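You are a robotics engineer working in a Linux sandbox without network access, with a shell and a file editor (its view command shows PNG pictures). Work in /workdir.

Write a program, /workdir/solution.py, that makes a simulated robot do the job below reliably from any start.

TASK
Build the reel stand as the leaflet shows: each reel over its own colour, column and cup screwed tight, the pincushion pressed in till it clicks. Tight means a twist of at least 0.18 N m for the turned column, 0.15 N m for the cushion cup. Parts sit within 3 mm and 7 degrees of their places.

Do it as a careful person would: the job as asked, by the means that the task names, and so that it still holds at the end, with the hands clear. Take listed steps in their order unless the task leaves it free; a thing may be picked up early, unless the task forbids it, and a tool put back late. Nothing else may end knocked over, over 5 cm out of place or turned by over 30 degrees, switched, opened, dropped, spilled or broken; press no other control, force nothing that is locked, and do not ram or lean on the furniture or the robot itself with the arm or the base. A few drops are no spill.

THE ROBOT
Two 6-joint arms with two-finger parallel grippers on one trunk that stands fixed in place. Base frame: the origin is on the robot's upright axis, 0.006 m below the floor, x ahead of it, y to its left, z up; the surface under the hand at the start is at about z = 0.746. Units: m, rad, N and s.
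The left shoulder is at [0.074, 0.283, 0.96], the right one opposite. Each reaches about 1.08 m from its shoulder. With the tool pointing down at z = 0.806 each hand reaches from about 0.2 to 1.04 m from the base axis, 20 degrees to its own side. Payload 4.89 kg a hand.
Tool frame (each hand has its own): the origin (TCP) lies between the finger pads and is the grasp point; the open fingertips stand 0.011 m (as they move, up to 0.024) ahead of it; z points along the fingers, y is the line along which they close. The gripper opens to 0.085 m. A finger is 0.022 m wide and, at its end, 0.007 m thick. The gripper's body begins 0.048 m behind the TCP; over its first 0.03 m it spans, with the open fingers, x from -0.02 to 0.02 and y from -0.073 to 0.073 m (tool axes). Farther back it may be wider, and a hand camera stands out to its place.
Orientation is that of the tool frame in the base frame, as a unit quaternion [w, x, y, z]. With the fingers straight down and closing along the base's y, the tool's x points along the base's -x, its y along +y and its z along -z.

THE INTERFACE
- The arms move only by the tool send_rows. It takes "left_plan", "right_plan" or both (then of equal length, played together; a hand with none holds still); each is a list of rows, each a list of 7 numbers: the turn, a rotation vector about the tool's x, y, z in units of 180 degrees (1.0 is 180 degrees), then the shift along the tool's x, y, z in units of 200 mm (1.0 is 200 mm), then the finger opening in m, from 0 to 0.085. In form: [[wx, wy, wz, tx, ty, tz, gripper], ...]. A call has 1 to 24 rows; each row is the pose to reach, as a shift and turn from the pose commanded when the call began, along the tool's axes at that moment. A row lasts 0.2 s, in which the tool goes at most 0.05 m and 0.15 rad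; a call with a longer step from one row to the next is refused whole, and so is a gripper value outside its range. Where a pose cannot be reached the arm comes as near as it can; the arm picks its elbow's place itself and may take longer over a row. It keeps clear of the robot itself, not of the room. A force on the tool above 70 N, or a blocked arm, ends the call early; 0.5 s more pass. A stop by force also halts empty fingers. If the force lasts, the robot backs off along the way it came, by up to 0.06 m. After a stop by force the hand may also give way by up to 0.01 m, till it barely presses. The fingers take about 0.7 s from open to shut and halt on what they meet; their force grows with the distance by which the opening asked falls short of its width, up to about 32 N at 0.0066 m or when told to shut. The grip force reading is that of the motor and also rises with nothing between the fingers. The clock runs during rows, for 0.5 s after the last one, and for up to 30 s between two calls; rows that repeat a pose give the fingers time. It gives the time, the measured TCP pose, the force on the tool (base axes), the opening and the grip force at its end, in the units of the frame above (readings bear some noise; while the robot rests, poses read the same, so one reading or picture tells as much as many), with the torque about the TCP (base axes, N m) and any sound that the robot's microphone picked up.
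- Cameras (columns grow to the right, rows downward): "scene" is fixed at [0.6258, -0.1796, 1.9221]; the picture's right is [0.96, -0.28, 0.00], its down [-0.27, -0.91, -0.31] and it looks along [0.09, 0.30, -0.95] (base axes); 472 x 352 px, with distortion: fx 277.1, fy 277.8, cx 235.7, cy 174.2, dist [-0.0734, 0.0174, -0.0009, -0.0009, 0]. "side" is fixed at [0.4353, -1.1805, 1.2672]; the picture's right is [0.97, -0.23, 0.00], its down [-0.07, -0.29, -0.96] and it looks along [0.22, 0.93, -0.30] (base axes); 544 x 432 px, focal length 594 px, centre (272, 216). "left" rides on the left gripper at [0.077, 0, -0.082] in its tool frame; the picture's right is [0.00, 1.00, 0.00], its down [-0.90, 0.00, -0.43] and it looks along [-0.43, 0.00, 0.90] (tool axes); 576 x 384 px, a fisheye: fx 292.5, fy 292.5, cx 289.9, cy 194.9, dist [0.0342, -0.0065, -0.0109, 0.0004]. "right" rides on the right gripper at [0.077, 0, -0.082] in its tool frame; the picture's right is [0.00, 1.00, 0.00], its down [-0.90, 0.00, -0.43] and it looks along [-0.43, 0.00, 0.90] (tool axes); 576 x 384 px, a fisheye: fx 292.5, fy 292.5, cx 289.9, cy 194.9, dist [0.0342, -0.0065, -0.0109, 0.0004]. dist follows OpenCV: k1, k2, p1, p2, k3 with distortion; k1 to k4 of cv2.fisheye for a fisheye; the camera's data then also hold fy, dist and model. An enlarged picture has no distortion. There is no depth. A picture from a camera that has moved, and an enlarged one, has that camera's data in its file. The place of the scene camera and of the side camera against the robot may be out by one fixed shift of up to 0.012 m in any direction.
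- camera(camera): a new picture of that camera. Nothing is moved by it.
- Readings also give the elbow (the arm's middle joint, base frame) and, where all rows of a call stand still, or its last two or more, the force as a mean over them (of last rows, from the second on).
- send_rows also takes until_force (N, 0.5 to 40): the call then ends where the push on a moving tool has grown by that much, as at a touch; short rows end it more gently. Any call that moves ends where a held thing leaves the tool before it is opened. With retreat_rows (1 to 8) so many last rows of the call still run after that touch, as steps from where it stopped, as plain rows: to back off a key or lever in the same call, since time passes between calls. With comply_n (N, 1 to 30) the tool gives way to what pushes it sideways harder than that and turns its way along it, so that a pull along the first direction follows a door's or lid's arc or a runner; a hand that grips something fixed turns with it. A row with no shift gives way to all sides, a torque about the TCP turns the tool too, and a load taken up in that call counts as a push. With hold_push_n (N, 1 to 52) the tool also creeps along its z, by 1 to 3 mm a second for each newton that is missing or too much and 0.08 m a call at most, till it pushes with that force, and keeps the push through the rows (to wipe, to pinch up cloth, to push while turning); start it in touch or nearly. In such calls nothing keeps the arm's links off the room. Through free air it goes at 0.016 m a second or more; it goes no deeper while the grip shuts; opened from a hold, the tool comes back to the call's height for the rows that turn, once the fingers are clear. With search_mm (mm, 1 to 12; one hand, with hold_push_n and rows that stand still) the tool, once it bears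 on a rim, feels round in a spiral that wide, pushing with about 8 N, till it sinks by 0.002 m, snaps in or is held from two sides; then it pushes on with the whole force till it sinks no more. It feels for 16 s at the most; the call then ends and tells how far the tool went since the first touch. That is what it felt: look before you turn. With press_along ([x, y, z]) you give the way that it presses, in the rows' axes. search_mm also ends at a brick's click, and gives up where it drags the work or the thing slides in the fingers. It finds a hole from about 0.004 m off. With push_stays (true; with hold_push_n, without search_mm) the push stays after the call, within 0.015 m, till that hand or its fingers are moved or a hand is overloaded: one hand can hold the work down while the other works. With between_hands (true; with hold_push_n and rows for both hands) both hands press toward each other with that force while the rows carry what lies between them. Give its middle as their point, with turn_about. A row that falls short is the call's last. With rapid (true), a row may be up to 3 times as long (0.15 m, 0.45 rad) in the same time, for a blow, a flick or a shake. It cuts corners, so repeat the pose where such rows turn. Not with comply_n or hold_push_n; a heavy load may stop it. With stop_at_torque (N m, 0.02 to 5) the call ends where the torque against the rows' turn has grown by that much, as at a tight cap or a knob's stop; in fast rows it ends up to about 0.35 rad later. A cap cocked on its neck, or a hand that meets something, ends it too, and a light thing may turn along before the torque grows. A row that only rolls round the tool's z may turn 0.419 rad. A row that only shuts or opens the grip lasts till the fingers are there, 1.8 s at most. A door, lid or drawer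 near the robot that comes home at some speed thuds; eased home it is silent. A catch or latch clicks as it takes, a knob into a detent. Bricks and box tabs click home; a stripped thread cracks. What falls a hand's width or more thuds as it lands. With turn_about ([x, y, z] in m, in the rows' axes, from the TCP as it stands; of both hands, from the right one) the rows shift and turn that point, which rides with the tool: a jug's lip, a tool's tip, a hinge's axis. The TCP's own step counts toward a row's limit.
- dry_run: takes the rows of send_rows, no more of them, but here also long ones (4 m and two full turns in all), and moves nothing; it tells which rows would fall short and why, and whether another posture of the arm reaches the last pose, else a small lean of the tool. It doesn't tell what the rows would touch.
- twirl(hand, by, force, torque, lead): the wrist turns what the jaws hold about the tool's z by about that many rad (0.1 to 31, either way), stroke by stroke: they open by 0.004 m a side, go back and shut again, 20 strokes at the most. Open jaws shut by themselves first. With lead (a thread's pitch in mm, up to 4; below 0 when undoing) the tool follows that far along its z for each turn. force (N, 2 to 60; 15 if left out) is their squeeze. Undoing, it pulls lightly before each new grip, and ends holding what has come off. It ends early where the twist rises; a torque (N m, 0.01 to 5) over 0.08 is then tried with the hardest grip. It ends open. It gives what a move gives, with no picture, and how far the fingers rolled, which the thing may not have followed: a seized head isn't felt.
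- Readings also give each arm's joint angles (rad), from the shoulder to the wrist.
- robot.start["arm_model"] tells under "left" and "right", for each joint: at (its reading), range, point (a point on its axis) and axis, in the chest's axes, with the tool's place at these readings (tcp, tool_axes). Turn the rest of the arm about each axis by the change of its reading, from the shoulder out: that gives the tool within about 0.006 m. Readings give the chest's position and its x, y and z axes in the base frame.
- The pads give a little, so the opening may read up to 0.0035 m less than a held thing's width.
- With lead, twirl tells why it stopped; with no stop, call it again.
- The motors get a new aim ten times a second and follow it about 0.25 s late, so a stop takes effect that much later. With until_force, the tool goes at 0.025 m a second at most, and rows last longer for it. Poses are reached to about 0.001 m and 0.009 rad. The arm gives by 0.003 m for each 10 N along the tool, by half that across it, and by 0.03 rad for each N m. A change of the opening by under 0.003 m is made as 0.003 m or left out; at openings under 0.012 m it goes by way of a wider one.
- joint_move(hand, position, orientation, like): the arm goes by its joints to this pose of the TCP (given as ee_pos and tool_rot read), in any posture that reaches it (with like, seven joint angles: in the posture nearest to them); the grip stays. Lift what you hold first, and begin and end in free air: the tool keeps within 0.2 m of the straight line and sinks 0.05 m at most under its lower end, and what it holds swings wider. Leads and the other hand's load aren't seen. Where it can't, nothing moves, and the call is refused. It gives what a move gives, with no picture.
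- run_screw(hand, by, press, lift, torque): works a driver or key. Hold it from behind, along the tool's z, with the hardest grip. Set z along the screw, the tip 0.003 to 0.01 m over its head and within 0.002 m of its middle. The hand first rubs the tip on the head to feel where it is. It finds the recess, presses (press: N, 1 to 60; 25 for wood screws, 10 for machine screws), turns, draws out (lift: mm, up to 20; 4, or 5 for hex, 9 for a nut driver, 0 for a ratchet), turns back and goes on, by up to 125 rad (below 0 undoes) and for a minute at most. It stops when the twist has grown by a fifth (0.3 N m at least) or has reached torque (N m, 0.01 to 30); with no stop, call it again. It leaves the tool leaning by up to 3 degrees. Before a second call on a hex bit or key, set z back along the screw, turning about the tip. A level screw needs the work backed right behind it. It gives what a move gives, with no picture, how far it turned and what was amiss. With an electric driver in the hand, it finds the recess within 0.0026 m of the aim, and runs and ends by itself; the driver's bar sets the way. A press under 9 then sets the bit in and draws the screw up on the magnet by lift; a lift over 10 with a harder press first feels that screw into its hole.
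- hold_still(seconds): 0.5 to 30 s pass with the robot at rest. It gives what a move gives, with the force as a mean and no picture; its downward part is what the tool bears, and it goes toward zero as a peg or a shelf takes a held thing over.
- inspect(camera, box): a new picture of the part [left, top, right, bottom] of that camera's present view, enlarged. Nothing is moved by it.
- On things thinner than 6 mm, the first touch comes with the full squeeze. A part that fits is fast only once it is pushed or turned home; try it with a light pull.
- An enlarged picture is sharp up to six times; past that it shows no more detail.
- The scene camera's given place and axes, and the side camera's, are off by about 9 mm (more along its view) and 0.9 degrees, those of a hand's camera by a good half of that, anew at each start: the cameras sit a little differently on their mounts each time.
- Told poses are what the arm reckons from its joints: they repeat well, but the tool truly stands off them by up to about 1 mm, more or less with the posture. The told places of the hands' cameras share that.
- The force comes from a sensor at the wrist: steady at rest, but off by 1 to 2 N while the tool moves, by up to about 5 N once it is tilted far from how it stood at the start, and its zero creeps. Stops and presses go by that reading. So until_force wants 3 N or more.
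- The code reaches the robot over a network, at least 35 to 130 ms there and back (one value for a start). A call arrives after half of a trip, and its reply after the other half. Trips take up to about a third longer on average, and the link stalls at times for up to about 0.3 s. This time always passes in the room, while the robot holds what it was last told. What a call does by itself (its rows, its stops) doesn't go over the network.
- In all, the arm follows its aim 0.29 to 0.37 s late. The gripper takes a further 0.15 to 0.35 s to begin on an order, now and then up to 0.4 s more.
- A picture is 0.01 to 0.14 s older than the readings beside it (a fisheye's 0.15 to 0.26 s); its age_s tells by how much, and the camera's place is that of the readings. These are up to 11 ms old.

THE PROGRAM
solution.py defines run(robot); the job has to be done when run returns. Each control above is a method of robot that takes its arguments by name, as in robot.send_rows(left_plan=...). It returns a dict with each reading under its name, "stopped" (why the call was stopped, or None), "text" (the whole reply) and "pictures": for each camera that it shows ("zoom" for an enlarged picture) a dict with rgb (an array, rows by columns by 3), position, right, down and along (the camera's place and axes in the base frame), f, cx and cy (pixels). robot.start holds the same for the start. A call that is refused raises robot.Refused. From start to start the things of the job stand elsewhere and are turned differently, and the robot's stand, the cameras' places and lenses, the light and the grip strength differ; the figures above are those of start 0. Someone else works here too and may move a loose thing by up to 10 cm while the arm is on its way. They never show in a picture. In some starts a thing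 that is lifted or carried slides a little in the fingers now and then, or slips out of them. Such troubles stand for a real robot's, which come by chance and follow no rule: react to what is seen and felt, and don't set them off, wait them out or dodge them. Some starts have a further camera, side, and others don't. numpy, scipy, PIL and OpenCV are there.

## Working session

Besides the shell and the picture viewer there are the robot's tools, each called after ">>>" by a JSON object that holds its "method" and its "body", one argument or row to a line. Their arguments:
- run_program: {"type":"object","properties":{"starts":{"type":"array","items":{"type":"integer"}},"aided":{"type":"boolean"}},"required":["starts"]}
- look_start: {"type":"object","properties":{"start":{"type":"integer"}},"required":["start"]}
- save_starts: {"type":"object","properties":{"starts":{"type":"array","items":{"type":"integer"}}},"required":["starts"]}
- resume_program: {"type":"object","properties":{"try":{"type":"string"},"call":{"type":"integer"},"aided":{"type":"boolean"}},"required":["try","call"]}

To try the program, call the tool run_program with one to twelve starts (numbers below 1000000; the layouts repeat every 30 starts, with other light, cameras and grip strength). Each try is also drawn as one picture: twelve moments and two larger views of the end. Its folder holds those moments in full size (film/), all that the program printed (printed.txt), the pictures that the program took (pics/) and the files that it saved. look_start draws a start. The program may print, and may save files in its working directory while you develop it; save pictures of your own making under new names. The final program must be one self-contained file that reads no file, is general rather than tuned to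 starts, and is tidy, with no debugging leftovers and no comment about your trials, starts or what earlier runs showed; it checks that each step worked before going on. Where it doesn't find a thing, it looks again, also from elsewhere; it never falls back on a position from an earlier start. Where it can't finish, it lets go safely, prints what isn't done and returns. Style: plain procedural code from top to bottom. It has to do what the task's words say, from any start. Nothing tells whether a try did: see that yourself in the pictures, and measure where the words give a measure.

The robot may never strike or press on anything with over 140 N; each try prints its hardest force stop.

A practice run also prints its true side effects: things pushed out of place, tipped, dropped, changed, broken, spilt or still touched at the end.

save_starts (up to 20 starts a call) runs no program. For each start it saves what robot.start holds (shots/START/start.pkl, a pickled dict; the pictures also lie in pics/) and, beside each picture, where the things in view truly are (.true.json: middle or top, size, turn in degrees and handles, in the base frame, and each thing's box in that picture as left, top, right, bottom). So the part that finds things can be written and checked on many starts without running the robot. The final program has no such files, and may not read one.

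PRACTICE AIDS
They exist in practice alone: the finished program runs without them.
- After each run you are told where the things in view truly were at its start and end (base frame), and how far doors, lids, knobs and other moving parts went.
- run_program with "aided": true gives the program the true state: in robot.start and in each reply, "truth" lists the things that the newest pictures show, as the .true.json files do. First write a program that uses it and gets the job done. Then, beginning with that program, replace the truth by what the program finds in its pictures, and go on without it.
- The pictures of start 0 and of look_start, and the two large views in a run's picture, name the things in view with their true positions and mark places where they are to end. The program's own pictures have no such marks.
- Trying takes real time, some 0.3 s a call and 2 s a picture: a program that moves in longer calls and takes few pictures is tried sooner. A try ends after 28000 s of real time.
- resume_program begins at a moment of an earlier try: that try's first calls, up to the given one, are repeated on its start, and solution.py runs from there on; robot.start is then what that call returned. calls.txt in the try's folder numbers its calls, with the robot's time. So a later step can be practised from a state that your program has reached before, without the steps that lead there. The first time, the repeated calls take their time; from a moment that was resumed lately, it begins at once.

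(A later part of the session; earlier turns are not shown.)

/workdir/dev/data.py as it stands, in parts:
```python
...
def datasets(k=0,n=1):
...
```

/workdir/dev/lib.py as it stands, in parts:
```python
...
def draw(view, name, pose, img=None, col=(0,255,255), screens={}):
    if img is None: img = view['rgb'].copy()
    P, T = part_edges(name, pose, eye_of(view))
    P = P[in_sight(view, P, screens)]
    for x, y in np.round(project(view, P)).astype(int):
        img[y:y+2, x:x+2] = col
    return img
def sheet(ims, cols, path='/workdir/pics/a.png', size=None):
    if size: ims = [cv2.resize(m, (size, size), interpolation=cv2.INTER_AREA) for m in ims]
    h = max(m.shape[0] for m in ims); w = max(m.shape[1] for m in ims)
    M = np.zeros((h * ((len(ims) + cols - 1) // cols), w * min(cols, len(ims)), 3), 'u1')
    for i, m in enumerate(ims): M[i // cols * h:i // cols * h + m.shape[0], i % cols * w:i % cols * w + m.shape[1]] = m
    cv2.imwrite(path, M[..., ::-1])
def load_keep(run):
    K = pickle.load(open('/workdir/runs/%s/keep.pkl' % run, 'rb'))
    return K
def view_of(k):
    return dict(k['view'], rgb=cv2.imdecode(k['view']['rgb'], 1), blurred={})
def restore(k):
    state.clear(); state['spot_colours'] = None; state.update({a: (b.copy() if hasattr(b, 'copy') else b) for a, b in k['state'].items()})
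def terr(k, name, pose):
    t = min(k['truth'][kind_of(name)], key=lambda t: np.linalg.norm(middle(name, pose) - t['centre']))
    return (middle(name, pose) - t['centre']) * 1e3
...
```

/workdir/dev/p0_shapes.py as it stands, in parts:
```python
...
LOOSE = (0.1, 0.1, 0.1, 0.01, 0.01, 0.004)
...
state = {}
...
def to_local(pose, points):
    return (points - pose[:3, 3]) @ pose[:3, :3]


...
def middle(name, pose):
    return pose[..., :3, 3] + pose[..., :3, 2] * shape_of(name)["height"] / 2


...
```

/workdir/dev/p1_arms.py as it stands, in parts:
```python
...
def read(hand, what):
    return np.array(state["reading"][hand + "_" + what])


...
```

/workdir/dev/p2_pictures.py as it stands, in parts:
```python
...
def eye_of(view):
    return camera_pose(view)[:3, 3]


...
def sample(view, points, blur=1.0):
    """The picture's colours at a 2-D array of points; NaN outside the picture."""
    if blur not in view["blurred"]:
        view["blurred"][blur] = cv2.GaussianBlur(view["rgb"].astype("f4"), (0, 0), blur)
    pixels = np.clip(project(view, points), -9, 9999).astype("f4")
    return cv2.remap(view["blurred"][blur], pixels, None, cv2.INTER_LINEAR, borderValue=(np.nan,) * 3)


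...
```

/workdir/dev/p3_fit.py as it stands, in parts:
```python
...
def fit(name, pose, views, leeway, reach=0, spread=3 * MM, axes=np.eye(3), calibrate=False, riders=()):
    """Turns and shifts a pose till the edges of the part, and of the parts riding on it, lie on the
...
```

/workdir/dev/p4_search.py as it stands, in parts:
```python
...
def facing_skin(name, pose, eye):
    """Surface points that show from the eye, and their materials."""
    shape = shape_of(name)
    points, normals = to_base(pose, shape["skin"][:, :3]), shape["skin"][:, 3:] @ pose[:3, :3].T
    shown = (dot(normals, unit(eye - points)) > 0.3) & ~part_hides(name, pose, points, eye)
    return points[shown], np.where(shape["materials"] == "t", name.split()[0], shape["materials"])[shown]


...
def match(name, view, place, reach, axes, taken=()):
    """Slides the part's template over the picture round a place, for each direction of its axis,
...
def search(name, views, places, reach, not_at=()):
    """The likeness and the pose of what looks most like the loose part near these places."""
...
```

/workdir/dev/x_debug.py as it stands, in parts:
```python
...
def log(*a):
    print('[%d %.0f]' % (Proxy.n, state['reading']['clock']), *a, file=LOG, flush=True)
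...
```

```bash
cd /workdir && for d in runs/019_* runs/018_*; do echo $d $(stat -c %y $d/film.png | cut -c12-19) $(stat -c %y $d/log.txt | cut -c12-19) $(ls -tr $d/pics | head -1) $(stat -c %y $d/pics/$(ls -tr $d/pics | head -1) | cut -c12-19) $(ls $d/pics | wc -l); done; ls runs/019_start139 | head -30; ls runs/019_start139/pics | head -20; head -20 runs/019_start139/calls.txt; cut -d' ' -f2- runs/019_start139/calls.txt | awk '{print $3}' | sort | uniq -c | head
```

```text
runs/019_start121 00:00:00 04:22:42 457_zoom.png 00:00:00 274
runs/019_start122 00:00:00 04:24:56 502_zoom.png 00:00:00 298
runs/019_start125 00:00:00 04:03:15 148_zoom.png 00:00:00 130
runs/019_start126 00:00:00 04:24:10 482_zoom.png 00:00:00 290
runs/019_start133 00:00:00 04:22:26 481_zoom.png 00:00:00 288
runs/019_start135 00:00:00 04:25:47 524_zoom.png 00:00:00 314
runs/019_start138 00:00:00 04:24:04 504_zoom.png 00:00:00 298
runs/019_start139 00:00:00 04:23:15 456_zoom.png 00:00:00 274
runs/019_start146 00:00:00 04:22:47 479_zoom.png 00:00:00 288
runs/019_start147 00:00:00 04:25:00 513_zoom.png 00:00:00 312
runs/019_start148 00:00:00 04:24:25 467_zoom.png 00:00:00 282
runs/019_start149 00:00:00 07:26:51 742_zoom.png 00:00:00 426
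runs/018_start120 00:00:00 03:49:11 805_zoom.png 00:00:00 498
runs/018_start8 00:00:00 03:42:14 667_zoom.png 00:00:00 420
calls.txt
film
film.png
keep.pkl
log.txt
pics
printed.txt
solution.py
state131.pkl
state154.pkl
state176.pkl
state198.pkl
state220.pkl
state243.pkl
state265.pkl
state287.pkl
state309.pkl
state332.pkl
state373.pkl
state45.pkl
state73.pkl
state96.pkl
000_left.json
000_left.png
000_right.json
000_right.png
000_scene.json
000_scene.png
000_side.json
000_side.png
004_scene.json
004_scene.png
006_zoom.json
006_zoom.png
009_zoom.json
009_zoom.png
011_zoom.json
011_zoom.png
013_zoom.json
013_zoom.png
016_zoom.json
016_zoom.png
1 3.3 s send_rows
2 5.8 s send_rows
3 5.9 s camera
4 9.1 s send_rows
5 9.2 s inspect
6 11.5 s send_rows
7 11.6 s inspect
8 14.1 s send_rows
9 14.2 s inspect
10 16.5 s send_rows
11 16.6 s inspect
12 19.1 s send_rows
13 19.1 s inspect
14 21.1 s send_rows
15 21.1 s inspect
16 25.7 s send_rows
17 28.4 s send_rows
18 28.5 s inspect
19 30.8 s send_rows
20 30.9 s inspect
      1 camera
     28 hold_still
    132 inspect
    246 send_rows
      6 twirl
```

```bash
cd /workdir && ls -l --time-style=full-iso runs/019_start149/*.pkl | awk '{print $7,$9}' | cut -c1-8,19-; python3 - <<'E'
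exec(open('/workdir/dev/lib.py').read())
K=load_keep('019_start149'); last=None
for k in K:
    t=k['truth'].get('shorts')
    if t and t[0]!=last: 
        last=t[0]; print(k['n'],last['centre'],last['top_z'],last['own_corners'][:2])
    if k['n']>135: break
print(K[-1]['truth'].get('shorts'))
ims=[view_of(k)['rgb'] for k in K if 114<k['n']<=129]
sheet(ims,3,size=400)
E
grep -n "^12[0-9] " runs/019_start149/calls.txt
```

```text
07:26:53 runs/019_start149/keep.pkl
04:03:49 runs/019_start149/state114.pkl
04:36:34 runs/019_start149/state159.pkl
04:01:07 runs/019_start149/state45.pkl
04:02:10 runs/019_start149/state64.pkl
04:02:58 runs/019_start149/state91.pkl
70 [0.921, 0.123, 0.771] 0.834 [[0.958, 0.072, 0.74], [0.966, 0.184, 0.74]]
121 [0.921, 0.123, 0.771] 0.834 [[0.958, 0.072, 0.74], [0.966, 0.184, 0.74]]
126 [0.918, 0.126, 0.769] 0.826 [[0.958, 0.073, 0.74], [0.966, 0.184, 0.74]]
137 [0.732, 0.124, 0.774] 0.866 [[0.86, 0.084, 0.74], [0.722, 0.165, 0.75]]
[{'name': 'green shorts', 'centre': [0.731, 0.125, 0.772], 'corners': [[0.698, 0.313, 0.775], [0.54, 0.119, 0.809], [0.81, -0.063, 0.747], [0.905, 0.031, 0.743]], 'top_z': 0.835, 'own_corners': [[0.86, 0.084, 0.74], [0.722, 0.165, 0.75], [0.779, 0.206, 0.752], [0.885, 0.082, 0.759]], 'lies_open': 0.26, 'neck': [0.767, 0.198, 0.776]}]
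120:120 265.4 s send_rows
121:121 265.6 s inspect
122:122 269.0 s send_rows
123:123 275.8 s send_rows
124:124 277.8 s send_rows
125:125 278.9 s hold_still
126:126 279.0 s inspect
127:127 283.8 s send_rows
128:128 285.0 s hold_still
129:129 285.1 s inspect
```

View /workdir/pics/a.png

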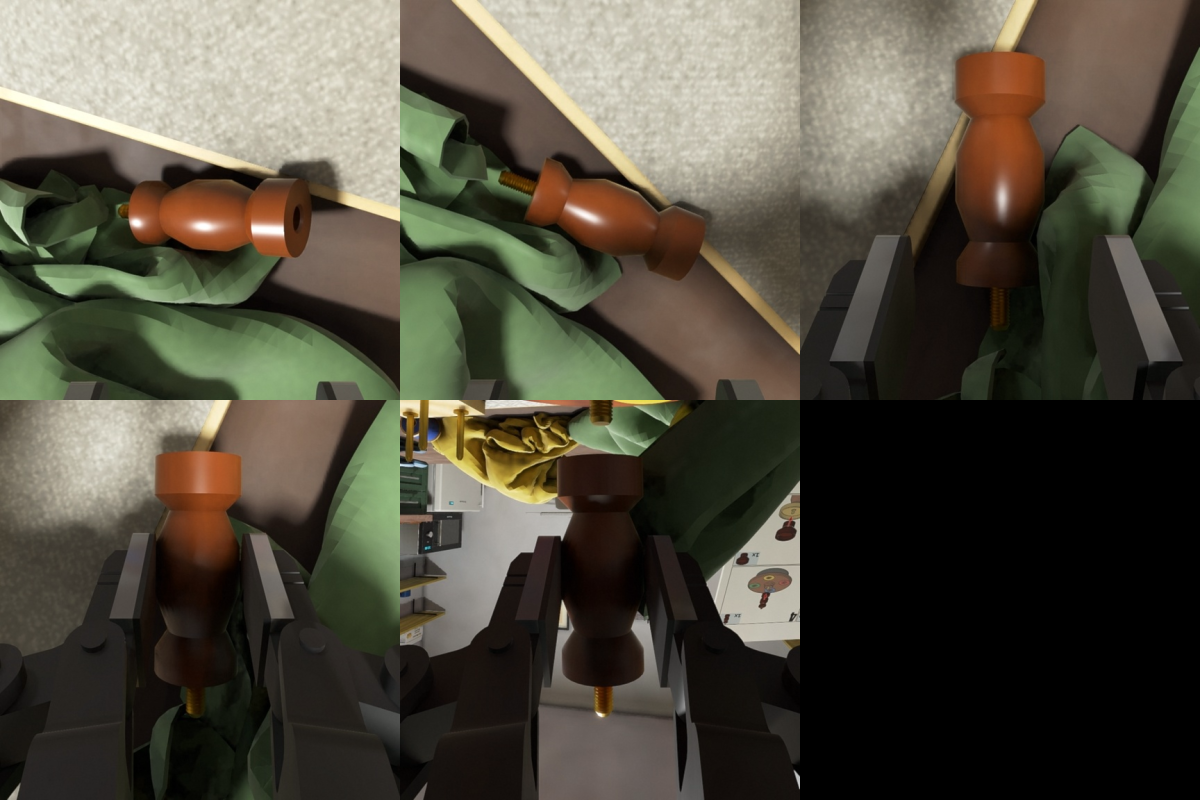

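```bash
cd /workdir && cat dev/data.py; ls runs | grep -E "^01[0-5]" | tr '\n' ' '; cat show2.py | head -30; python3 - <<'E'
import json,glob,numpy as np
for s in range(34):
    T={}
    for f in glob.glob(f'/workdir/shots/{s}/pics/*.true.json'):
        j=json.load(open(f)); j=j if isinstance(j,list) else j.get('things',j)
        for t in j: T[(t['name'],tuple(t.get('centre',[0])))]=t
    b=[t for t in T.values() if 'board' in t['name']]
    pins=[t for t in T.values() if t['name']=='reel pin']
    if len(pins)<4: print(s,'pins',len(pins)); continue
    a=np.radians(pins[0]['yaw']+90); R=np.array([[np.cos(a),-np.sin(a)],[np.sin(a),np.cos(a)]])
    c=np.mean([p['centre'][:2] for p in pins],0)-R@[0.07,-0.18]
    out=[]
    for t in T.values():
        if t['name'].split()[-1] in 'foot washer tier column reel dish cup pincushion'.split():
            l=R.T@(np.array(t['centre'][:2])-c)
            if l[0]>0.11 or l[0]<-0.17 or abs(l[1])>0.47: out.append('%s(%.0f,%.0f)T%s'%(t['name'].split()[-1],l[0]*1e3,l[1]*1e3,t['tilt']))
    print(s,' '.join(out))
E
```

```text
import collections
def datasets(k=0,n=1):
    for f in sorted(glob.glob('/workdir/runs/015_*/data.pkl'))[k::n]:
        D=pickle.load(open(f,'rb')); ce,foot,b=pickle.load(open(f.replace('data.pkl','cal2.pkl'),'rb'))
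        D['true']=pickle.load(open(f.replace('data.pkl','true.pkl'),'rb')); D['id']=f.split('/')[3][9:]
        state.update(things={'foot':foot},camera_error=ce,board=b,built=[],not_at=collections.defaultdict(list))
        if 'prepare' in globals():
            for v in D['views']+sum(D['calib'].values(),[])+sum((c[2] for c in D['close']),[]): prepare(v)
        D['near']={}
        for n,p in D['true'].items():
            c=middle(n,p); vs=[cl[2] for cl in D['close'] if np.linalg.norm(cl[1]-c)<.012]
            D['near'][n]=[v for v in (vs[0] if vs else []) if any(np.linalg.norm(c-t['centre'])<.003 for t in v['truth'])]
        yield D
010_start8 011_start8 012_start8 013_start8 014_start8 015_start120 015_start122 015_start123 015_start125 015_start126 015_start129 015_start133 015_start135 015_start139 015_start143 015_start146 015_start149 import pickle,json,glob,numpy as np
names=['iron foot','brass washer','reel tier','button dish','turned column','cushion cup','velvet pincushion','cotton reel','reel pin','grey work board']
T={}
for i in range(34):
    th=[]
    for f in glob.glob(f'shots/{i}/pics/*.true.json'):
        for o in json.load(open(f))['things']:
            if not any(o['name']==p['name'] and o['centre']==p['centre'] for p in th): th.append(o)
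    T[i]=th
for i,th in T.items():
    pins=[o for o in th if o['name']=='reel pin']
    b=[o for o in th if o['name']=='grey work board']
    if b: b=b[0]
    elif len(pins)==4:
        a=np.radians(pins[0]['yaw']+90);c,s=np.cos(a),np.sin(a)
        m=np.mean([p['centre'] for p in pins],0)
        b=dict(yaw=pins[0]['yaw'],centre=list(np.round(m-np.array([c*.07+s*.18,s*.07-c*.18,0]),3).tolist()),foot_top_z=[round(pins[0]['foot_top_z'][0]-.0115,3)])
    else: b=dict(yaw=-90,centre=[0.8,0,0],foot_top_z=[0])
    a=np.radians(b['yaw']+90);c,s=np.cos(a),np.sin(a)
    st=pickle.load(open(f'shots/{i}/start.pkl','rb'))
    line=f"{i:2d} n{len(th)} p{len(pins)} {'S' if 'side' in st['pictures'] else '-'} B{b['centre'][:2]} {b['yaw']+90:.0f} z{b['foot_top_z'][0]} |"
    for n in names[:8]:
        for o in th:
            if o['name']==n:
                d=np.array(o['centre'])-b['centre']
                line+=f" {n.split()[-1][:4]}({(c*d[0]+s*d[1])*100:.0f},{(-s*d[0]+c*d[1])*100:.0f}"+(f" T{o['tilt']}" if o['tilt'] else '')+")"
    print(line)
print(set((o['name'],tuple(o['size'])) for t in T.values() for o in t))
0 dish(-173,379)T0 pincushion(-172,128)T69
1 dish(-175,251)T0 reel(112,-250)T0 column(110,-89)T91 pincushion(-171,-66)T69
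2 reel(169,-210)T83 cup(-171,425)T0 pincushion(-67,-490)T180
3 reel(130,-56)T0 column(128,55)T90 cup(-175,293)T0
4 cup(-171,240)T0
5 reel(171,-223)T81 column(153,-129)T91 cup(-181,324)T0
6 dish(-172,323)T0 pincushion(-173,-226)T69
7 dish(-177,415)T0 column(113,41)T91 cup(-174,284)T0
8 
9 dish(-178,402)T0 reel(154,-259)T90 column(153,-106)T82
10 
11 column(118,109)T90
12 
13 pincushion(-173,-308)T69
14 cup(-174,366)T0 pincushion(-209,-63)T180
15 column(121,148)T90 cup(-176,360)T0 pincushion(-206,-390)T180
16 reel(118,-262)T0 column(121,52)T90 cup(-181,305)T0
17 dish(-182,416)T0
18 washer(128,79)T0 pincushion(-212,-88)T180
19 
20 
21 pincushion(-208,29)T180
22 
23 column(119,100)T91
24 
25 cup(129,245)T0
26 
27 
28 
29 reel(170,-247)T90 column(150,169)T100
30 dish(-173,379)T0 pincushion(-172,128)T69
31 dish(-175,251)T0 reel(112,-250)T0 column(110,-88)T91 pincushion(-170,-66)T69
32 reel(169,-210)T83 cup(-171,425)T0 pincushion(-67,-490)T180
33 reel(130,-56)T0 column(128,55)T90 cup(-175,293)T0
```

```bash
cd /workdir && cat > /tmp/u2.py <<'E'
exec(open('/workdir/dev/lib.py').read()); exec(open('/workdir/dev/data.py').read())
ims=[]
for D in datasets():
    for n,p in D['true'].items():
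        if to_local(state['board'],middle(n,p))[0]>0.14:
            print(D['id'],n,len(D['near'][n]))
            if D['id']=='149' and n=='column': continue
            ims+=[v['rgb'] for v in D['near'][n][:2]]
sheet(ims,4,size=300)
E
python3 /tmp/u2.py
```

```text
122 yellow reel 2
125 blue reel 2
125 column 2
129 red reel 2
129 column 2
149 blue reel 2
149 column 2
```

View /workdir/pics/a.png

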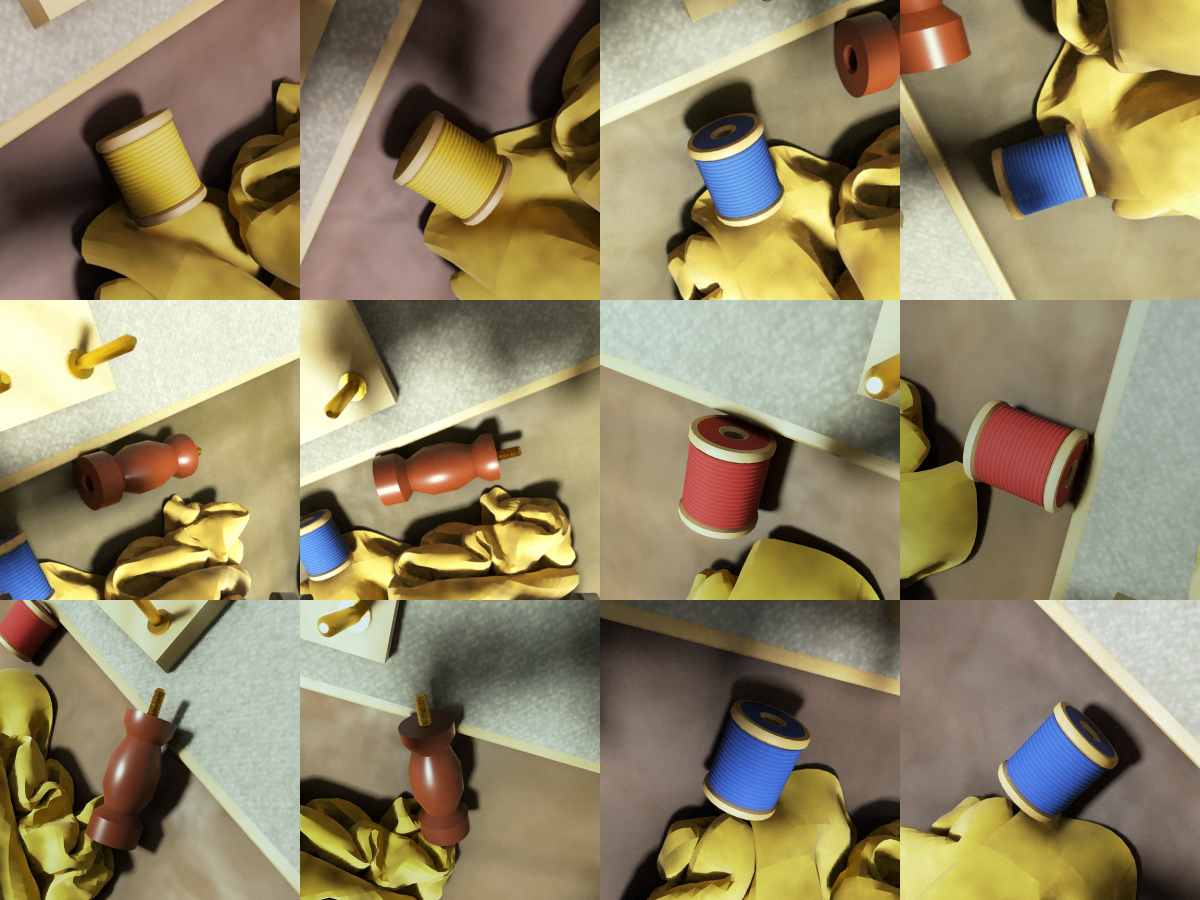

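```bash
cd /workdir && cat > /tmp/u3.py <<'E'
exec(open('/workdir/dev/lib.py').read())
K=load_keep('019_start125'); ims=[]
for k in K[10:15]:
    restore(k); v=view_of(k); c=middle('foot',state['things']['foot'])
    sc,p=search('foot',[v],[c],0.03); f=fit('foot',p,[v],LOOSE)[1]
    skin,m=facing_skin('foot',p,eye_of(v)); col=sample(v,skin[None]); hsv=cv2.cvtColor(np.nan_to_num(col),cv2.COLOR_RGB2HSV)[0][m=='i']
    print(k['n'],sc,f,terr(k,'foot',p),np.percentile(hsv,[10,50,90],axis=0).round(2).T.tolist()); ims.append(draw(v,'foot',p))
ims.append(view_of(K[5])['rgb'])
sheet(ims,3,size=400)
E
python3 /tmp/u3.py
```

```text
26 0.25978522225968337 [0.36] [2.28 4.43 1.28] [[47.96, 101.09, 179.41], [0.03, 0.05, 0.13], [44.82, 72.21, 134.67]]
28 0.2746831657271445 [0.65] [ 3.75 -0.11 -5.61] [[92.03, 132.25, 179.07], [0.03, 0.04, 0.06], [53.35, 83.8, 157.28]]
30 0.3000266400511505 [0.63] [ 8.2  -1.68 -2.51] [[62.92, 100.39, 154.13], [0.03, 0.04, 0.09], [56.81, 94.28, 142.96]]
32 0.3372977776534692 [0.66] [  2.29 -10.36  -5.56] [[71.4, 109.95, 156.65], [0.03, 0.04, 0.07], [53.33, 99.74, 165.36]]
34 0.2708181793823485 [0.4] [-6.91 -1.53 -4.34] [[25.82, 58.61, 157.52], [0.04, 0.08, 0.15], [30.59, 38.18, 69.27]]
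```

View /workdir/pics/a.png

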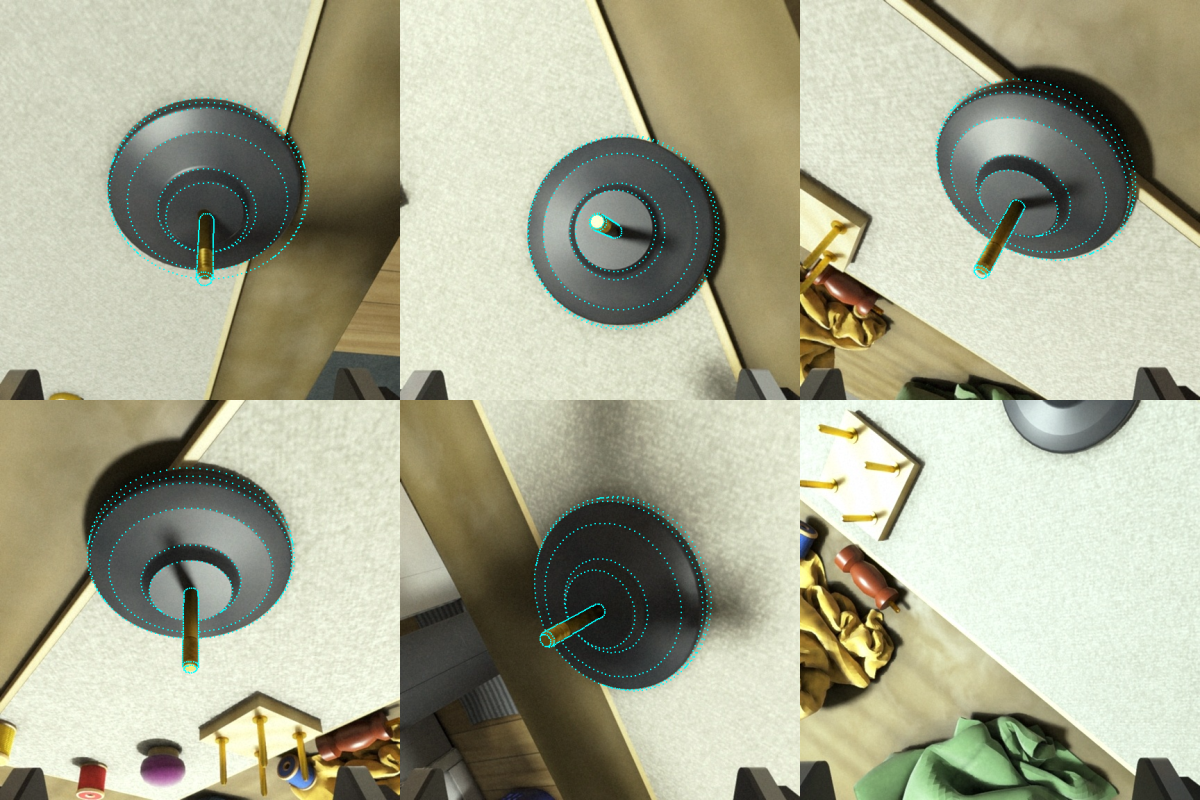

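```bash
cd /workdir && cat > dev/stats.py <<'E'
import sys,glob,re,collections,numpy as np
S=collections.defaultdict(list)
def vec(l,k):
    m=re.search(k+r' \[([^\]]*)\]',l); return np.array(m.group(1).split(),float) if m else np.zeros(3)
for f in sorted(sum((glob.glob('/workdir/runs/%s*/log.txt'%a) for a in sys.argv[1:]),[])):
    s=f.split('start')[1].split('/')[0]; cur=''
    for l in open(f):
        n=l[1:].split()[0]; b=l.split('] ',1)[-1].strip(); w=b.split(); tag=f'{s}@{n}'
        if w[0]=='BUILD': cur=w[-1]
        if w[0]=='calibrate' and w[2]=='True': S['calib min'].append((vec(b,'True').min()/100,tag))
        if w[0]=='examine':
            S['examine '+cur].append((float(re.search(r'(left|right) ([\d.]+)',b).group(2)),tag)); S['-examine xy'].append((-np.hypot(*vec(b,'err')[:2]),tag+cur)); S['-examine z'].append((-abs(vec(b,'err')[2]),tag+cur))
        if w[0]=='reach' and "'" in b: S['reach'].append((float(b.split("'")[1]),tag+cur))
        if w[0]=='hold' and w[1]=='True':
            S['hold'].append((max(map(float,w[2:5])),tag+cur)); S['-hold xy'].append((-np.hypot(*vec(b,'err')[:2]),tag+cur)); S['-hold moved'].append((-np.linalg.norm(vec(b,'moved')),tag+cur))
        if w[0]=='stand':
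            nums=re.match(r'stand \w+ (\d+): ([\d ]*)',b); S['stand whole'].append((int(nums.group(1))/100,tag+cur))
            if nums.group(2).split(): S['stand '+cur].append((int(nums.group(2).split()[-1])/100,tag))
            S['-stand off xy'].append((-np.hypot(*vec(b,'off')[:2]),tag+cur)); S['-stand moved'].append((-np.linalg.norm(vec(b,'moved')[:2]),tag+cur))
        if b.startswith('send_ 9 5'): S['searches'].append((float('sank' in b),tag+cur))
for k in sorted(S): print('%-18s n%3d med %.2f |'%(k,len(S[k]),abs(np.median([v for v,_ in S[k]]))),'  '.join('%.2f %s'%(abs(v),t) for v,t in sorted(S[k])[:12 if k=='searches' else 4]))
E
mv runs/019_start149 runs/x019_start149; python3 dev/stats.py 019; sed -i 's/019_start149/x019_start149/' /dev/null 2>/dev/null; grep -hE "^\[(31[5-9]|32[0-9]|33[0-9]) " runs/019_start135/log.txt | cut -c1-200;  grep -hE "^\[(12[0-9]|13[0-9]|14[0-4]) " runs/019_start147/log.txt | cut -c1-200
```

```text
-examine xy        n156 med 0.63 | 53.95 147@311reel  1.80 122@199pin  1.61 122@177pin  1.53 122@343dish
-examine z         n156 med 0.30 | 1.30 147@311reel  1.20 138@227pin  1.20 148@300reel  1.10 122@226pin
-hold moved        n302 med 0.52 | 2.90 126@61foot  2.69 135@60foot  2.47 147@356reel  1.93 122@433pincushion
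-hold xy           n302 med 0.71 | 2.11 122@301reel  2.00 122@433pincushion  1.98 135@192pin  1.92 146@257reel
-stand moved       n207 med 0.32 | 2.00 122@402pincushion  1.97 122@222pin  1.80 122@445pincushion  1.61 122@339dish
-stand off xy      n207 med 0.40 | 1.32 121@319dish  1.17 126@276reel  1.17 139@287reel  1.12 121@314reel
calib min          n 20 med 0.54 | 0.47 139@34  0.47 122@34  0.47 133@34  0.48 147@34
examine column     n 12 med 0.59 | 0.58 126@119  0.58 147@119  0.59 135@118  0.59 139@100
examine cup        n 10 med 0.66 | 0.47 147@396  0.56 139@341  0.60 121@346  0.64 146@363
examine dish       n 10 med 0.61 | 0.54 147@373  0.55 138@344  0.59 122@343  0.59 146@340
examine foot       n  6 med 0.61 | 0.59 126@50  0.60 147@50  0.61 122@50  0.61 138@50
examine pin        n 41 med 0.61 | 0.33 148@229  0.57 147@177  0.59 133@153  0.59 133@181
examine pincushion n 13 med 0.61 | 0.42 138@426  0.45 135@447  0.49 122@426  0.56 121@381
examine reel       n 44 med 0.74 | 0.20 147@311  0.44 139@269  0.46 126@302  0.50 121@274
examine tier       n 10 med 0.54 | 0.50 146@76  0.51 135@95  0.51 147@96  0.52 126@96
examine washer     n 10 med 0.70 | 0.62 147@73  0.63 122@73  0.63 139@54  0.68 133@72
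hold               n302 med 0.69 | 0.45 122@418pincushion  0.46 135@439pincushion  0.48 122@234pin  0.48 133@214pin
reach              n173 med 0.73 | 0.01 126@246reel  0.52 135@432pincushion  0.53 133@122column  0.54 133@409pincushion
searches           n  4 med 0.50 | 0.00 121@175pin  0.00 122@439pincushion  1.00 138@110tier  1.00 148@90tier
stand column       n 22 med 0.49 | 0.42 146@148  0.44 147@173  0.45 126@150  0.47 122@150
stand cup          n 21 med 0.56 | 0.42 139@373  0.43 139@361  0.44 147@427  0.45 147@415
stand dish         n 18 med 0.61 | 0.51 121@342  0.55 147@392  0.58 133@361  0.58 138@363
stand pin          n 46 med 0.46 | 0.27 148@225  0.30 133@244  0.33 126@217  0.33 133@222
stand pincushion   n 28 med 0.61 | 0.50 139@378  0.50 147@433  0.53 121@400  0.53 122@445
stand reel         n 42 med 0.65 | 0.42 121@292  0.45 126@254  0.48 126@320  0.51 122@312
stand tier         n 10 med 0.49 | 0.44 146@95  0.45 135@114  0.47 148@96  0.48 138@116
stand washer       n 20 med 0.61 | 0.53 121@72  0.54 146@72  0.54 147@69  0.56 147@92
stand whole        n207 med 0.63 | 0.52 139@73washer  0.52 147@92washer  0.55 139@373cup  0.56 122@334reel
[315 752] examine red reel right 0.77 at [ 764. -254.  765.] err [ 0.2 -0.8  0.3] tilt 0.2/0
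[315 752] move red reel right pitch 0 lean 0 pad [-0. -7.] to [782.9 -32.4 794.3] T0 entry 0.042
[318 760]       send_ 7 p [ 764.1 -253.1  783.6] F [0.2 0.4 0.8] o 0.0412  
[318 760]   reach True ['0.83'] [-0.1  0.7 -0.3]
[322 766]   hold True 0.78 0.78 0.78 o 0.0299 moved [-0.5  0.5  1. ] 0.1 at [ 765. -254.  785.] err [ 1.2 -0.7 -0.5] tilt 0.2/0
[323 768]       send_ p [775.5 -97.7 920.5] F [ 1.3  0.  -0.1] o 0.0 STOP heard: thud | the held thing left the tool
[323 768] NOTE STOP:heard: thud | the held thing
[323 768] NOTE thud
[323 768]   lower False [ -6.5 -65.5  89.9]
[323 768] NOTE lowerfail red reel
[324 770]   hold False  o 0.0 moved [0. 0. 0.] 0.0 at [776. -99. 901.] err [13.3  4.4 89.7] tilt 0.3/0
[324 770] NOTE lost red reel
[324 770]   lower False [ -6.5 -66.2  89.5]
[324 770] NOTE lowerfail red reel
[326 774] NOTE movefail red reel
[330 781] stock missing [] new red [ -6 -12]T0
[334 790] stand right 62: 00 47 56 40 00 69 54 yellow reel off [-0.7  0.7 -0.1] at [712. -14. 811.] err [ 0.7 -0.6 -0.1] tilt 0.2/0 moved [ 0.   0.2 -0.2]
[338 798] examine red reel right 0.75 at [ 715. -197.  765.] err [ 1.1 -0.1  0.2] tilt 0.3/180
[338 798] move red reel right pitch 0 lean 0 pad [ 0. -7.] to [783.  -32.3 793.9] T0 entry 0.042
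[123 268]       send_ 7 p [724.7   9.  788. ] F [ 1.4  0.  -0.8] o 0.0391  
[123 268]   reach True ['0.77'] [ 0.4 -0.1  0.3]
[127 274]   hold True 0.60 0.59 0.42 o 0.0264 moved [-0.   0.3  0.7] 0.9 at [736.  11. 792.] err [ 0.7  0.1 -0.3] tilt 90.0/91
[128 276]       send_ p [738.9 -16.1 891.7] F [ 1.1  0.7 -0.5] o 0.0 STOP the held thing left the tool
[128 276] NOTE STOP:the held thing left the tool
[128 276]   lower False [ 85.1 139.9  46.5]
[128 276] NOTE lowerfail column
[129 277]   hold False  o 0.0 moved [0. 0. 0.] 0.0 at [746. -12. 874.] err [ 10.8 -31.5 101.1] tilt 77.4/91
[129 277] NOTE lost column
[129 277]   lower False [ 85.1 139.9  46.6]
[129 277] NOTE lowerfail column
[131 282] NOTE movefail column
[135 287] stock missing [] new colu[-7 23]T91
[139 294] stand right 74: 00 47 tier off [ 0.7  0.3 -1.3] at [ 699. -146.  805.] err [ 0.1 -0.2  0.7] tilt 0.2/0 moved [-0.  -0.5 -0.1]
[143 301] examine column right 0.59 at [735.  19. 773.] err [0.4 0.2 0.2] tilt 91.0/91
[143 301] move column right pitch 50 lean 41 pad [-0. -3.] to [ 699.1 -146.3  818.7] T0 entry 0.012
```

```bash
cd /workdir && cat > dev/show.py <<'E'
exec(open('/workdir/dev/lib.py').read())
size=int(sys.argv[1]); ims=[]
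for a in sys.argv[2:]:
    run,rng=a.split(':'); lo,hi=map(int,(rng+'-'+rng).split('-')[:2])
    for k in load_keep(run):
        if lo<=k['n']<=hi:
            m=cv2.resize(view_of(k)['rgb'],(size,size),interpolation=cv2.INTER_AREA); cv2.putText(m,str(k['n']),(3,16),0,0.55,(255,0,255),2); ims.append(m)
sheet(ims,max(1,1200//size))
E
python3 dev/show.py 400 019_start135:312-317 019_start135:335-341
```

```text
(no output)
```

View /workdir/pics/a.png

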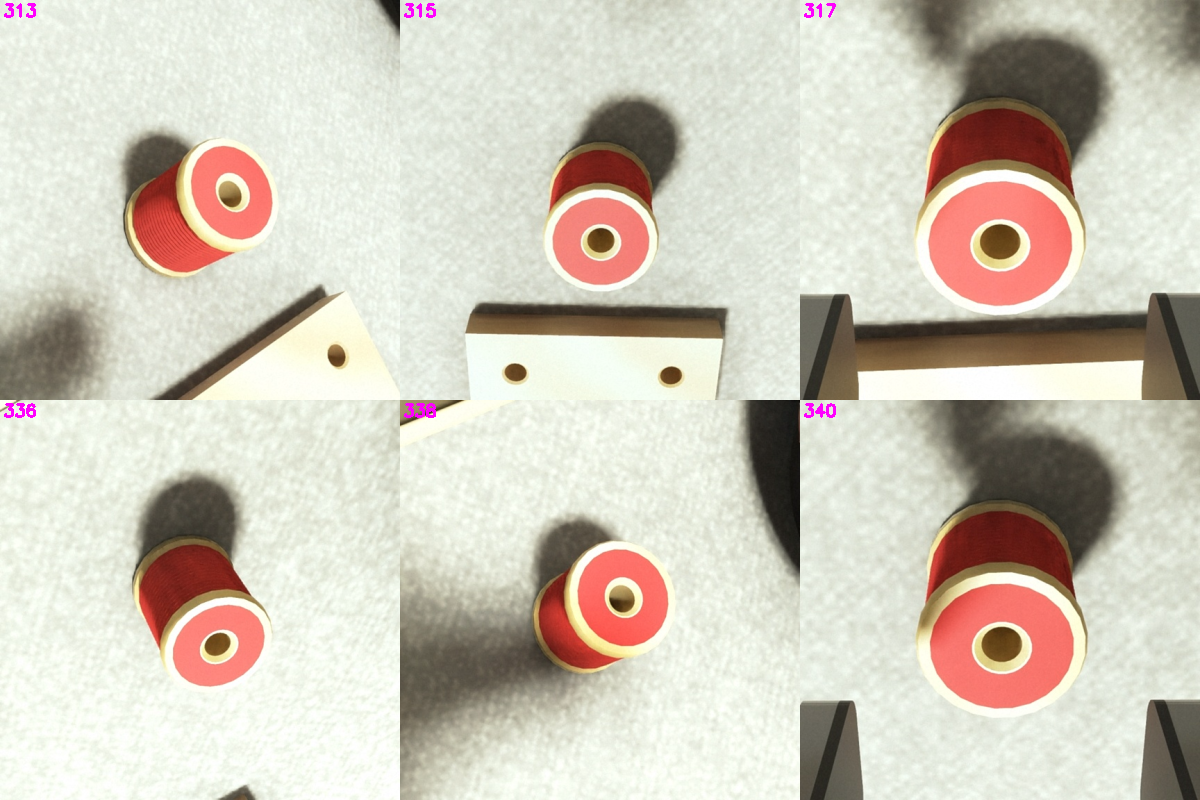

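```bash
cd /workdir && cat > dev/lg.sh <<'E'
awk -v a=$2 -v b=$3 '{n=substr($1,2)+0} n>=a && n<=b' /workdir/runs/$1/log.txt | grep -v NOTE | cut -c1-${4:-210}
E
bash dev/lg.sh 019_start121 168 182; bash dev/lg.sh 019_start122 432 457; grep -E "calib|stand|examine" runs/019_start122/log.txt | sed -E 's/ at \[[^]]*\]//' | cut -c1-150 | sed -n '1,2p;13,30p'; python3 dev/show.py 300 019_start148:222-229 019_start122:423-426 019_start138:423-426
```

```text
[169 452]   hold True 0.55 0.55 0.55 o 0.0061 moved [0.1 0.1 0.9] 0.2 at [ 812. -199.  790.] err [ 1.   0.1 -0.9] tilt 0.0/0
[172 458]   hold True 0.64 0.64 0.63 o 0.0061 moved [-0.2 -0.7  0.2] 0.3 at [741.  37. 829.] err [ 0.1  0.5 -1.3] tilt 0.4/0
[174 462]       send_ 7 p [740.   37.  838.7] F [ 0.8 -0.3  0.3] o 0.0061 STOP touch
[175 480]       send_ 9 5 p [738.7  33.8 828.5] F [-2.5 11.4  9.9] o 0.0058  the right tool went since the first touch: [-0.001, -0.0032, -0.0015]
[175 480]   lower True [-0.8 -1.9 -2.9]
[181 491] stand right 61: 00 43 53 55 45 second pin off [-0.4 -0.2 -2.8] at [739.  37. 801.] err [-0.2  0.6 -2.4] tilt 0.2/0 moved [-0.9 -0.   0. ]
[181 491] BUILD third pin
[433 1082]   hold True 0.76 0.76 0.63 o 0.046 moved [-0.7 -0.1  1.8] 2.3 at [ 679. -151.  796.] err [ 2.  -0.1  0.3] tilt 67.9/69
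[436 1086]   hold True 0.69 0.69 0.56 o 0.046 moved [-0.1  0.2 -0.3] 0.8 at [676.  90. 957.] err [ 0.   0.4 -1.2] tilt 0.7/1
[438 1090]       send_ 7 p [679.8  88.5 955.8] F [-2.  -2.3  2.4] o 0.046 STOP touch
[439 1108]       send_ 9 5 p [680.5  92.7 951.2] F [-3.3 -8.8  9.4] o 0.046  the right tool went since the first touch: [0.0009, 0.0045, 0.0007]
[439 1108]   lower True [0.7 3.9 0.5]
[445 1120] stand right 58: 00 49 74 67 41 66 45 53 pincushion off [0.1 1.  0.1] at [677.  93. 931.] err [ 0.5  1.  -1. ] tilt 0.7/0 moved [ 0.6  1.7 -0.2]
[448 1132]       send_ 5 p [676.3  92.  973.9] F [-1.4 -1.5  1.7] o 0.0204 STOP touch
[449 1135]       send_ 15 p [676.5  92.1 973.1] F [-2.5 -2.4 14.8] o 0.0216  
[450 1138]       send_ 25 p [676.3  92.4 971.8] F [-4.8 -4.2 26.2] o 0.0221  heard: snap
[451 1139]       send_ p [676.2  92.  996.2] F [-1.5 -2.3  0.3] o 0.0199 STOP the held thing left the tool
[452 1141]       send_ 15 p [ 676.2   91.9 1011.2] F [-1.5 -1.9  0.2] o 0.0199  
[456 1147] stand right 61: 00 54 72 60 57 73 51 72 pincushion off [-0.1 -0.1 -0.5] at [676.  92. 931.] err [-0.   1.  -0.2] tilt 0.7/0 moved [-0.2 -0.   0.4]
[34 72] calibrate right True [55.8 59.6 65.1 68.9 46.7] err [0.5 0.6 0.1] tilt 0.2/0
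[46 98] calibrate left True [64.7 56.6 51.5 64.8 56.7] err [ 0.1 -1.   0. ] tilt 0.2/0
[173 454] stand left 64: 00 51 58 52 first pin off [-0.2 -0.1  0.2] err [-0.  -1.3  0.2] tilt 0.1/0 moved [ 0.2  0.  -0.5]
[177 463] examine second pin left 0.64 err [-0.2 -1.6  0.5] tilt 0.1/0
[195 496] stand left 68: 00 50 61 51 56 second pin off [ 0.  -0.1  0.3] err [ 0.7 -1.4  0.1] tilt 0.2/0 moved [-0.2 -0.1 -0. ]
[199 504] examine third pin left 0.63 err [-0.1 -1.8  0.7] tilt 0.1/0
[217 536] stand left 66: 00 53 54 00 50 48 third pin off [-0.2 -0.2  0.3] err [ 0.1 -0.5  0.2] tilt 0.1/0 moved [-0.5  0.1  0.1]
[222 551] stand right 65: 00 56 55 52 47 37 third pin off [ 0.1 -0.4  0.5] err [1.2 0.8 0.7] tilt 0.4/0 moved [0.8 1.8 0.3]
[226 559] examine fourth pin right 0.65 err [ 0.6 -0.3  1.1] tilt 0.2/0
[245 596] stand right 67: 00 49 61 50 53 65 36 fourth pin off [ 0.2  0.1 -0.2] err [0.6 0.2 0.2] tilt 0.2/0 moved [-0.1 -0.4  0. ]
[249 605] examine blue reel right 0.74 err [0.5 0.6 0.2] tilt 0.4/0
[268 642] stand right 57: 00 54 48 28 47 42 69 blue reel off [-0.  -0.6 -0.5] err [0.9 1.1 0.2] tilt 0.2/0 moved [-0.4  0.3  0.1]
[272 651] examine green reel right 0.76 err [1.2 0.5 0.1] tilt 0.3/0
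[290 686] stand right 62: 00 57 56 58 43 77 65 green reel off [-0.6  0.1 -0.4] err [ 0.2  1.1 -0. ] tilt 0.4/0 moved [ 0.3  0.2 -0.1]
[294 695] examine yellow reel right 0.56 err [1.1 0.8 0.5] tilt 83.3/83
[312 732] stand right 60: 00 56 55 45 71 68 51 yellow reel off [ 0.7  0.2 -0.6] err [0.4 1.1 0.5] tilt 0.3/180 moved [ 0.  -0.2  0.5]
[316 742] examine red reel right 0.76 err [1.3 0.5 0.2] tilt 0.1/0
[334 778] stand right 56: 00 54 50 63 61 53 66 red reel off [-0.4 -0.4 -0.3] err [0.1 0.7 0.2] tilt 0.1/0 moved [-0.1 -0.5 -0.3]
[339 794] stand left 62: 00 52 58 75 74 37 65 red reel off [-0.2 -0.6 -0.4] err [-0.  -0.9  0.1] tilt 0.0/0 moved [-0.2 -1.6 -0.1]
[343 804] examine dish left 0.59 err [ 1.3 -0.8  0.2] tilt 0.1/0
```

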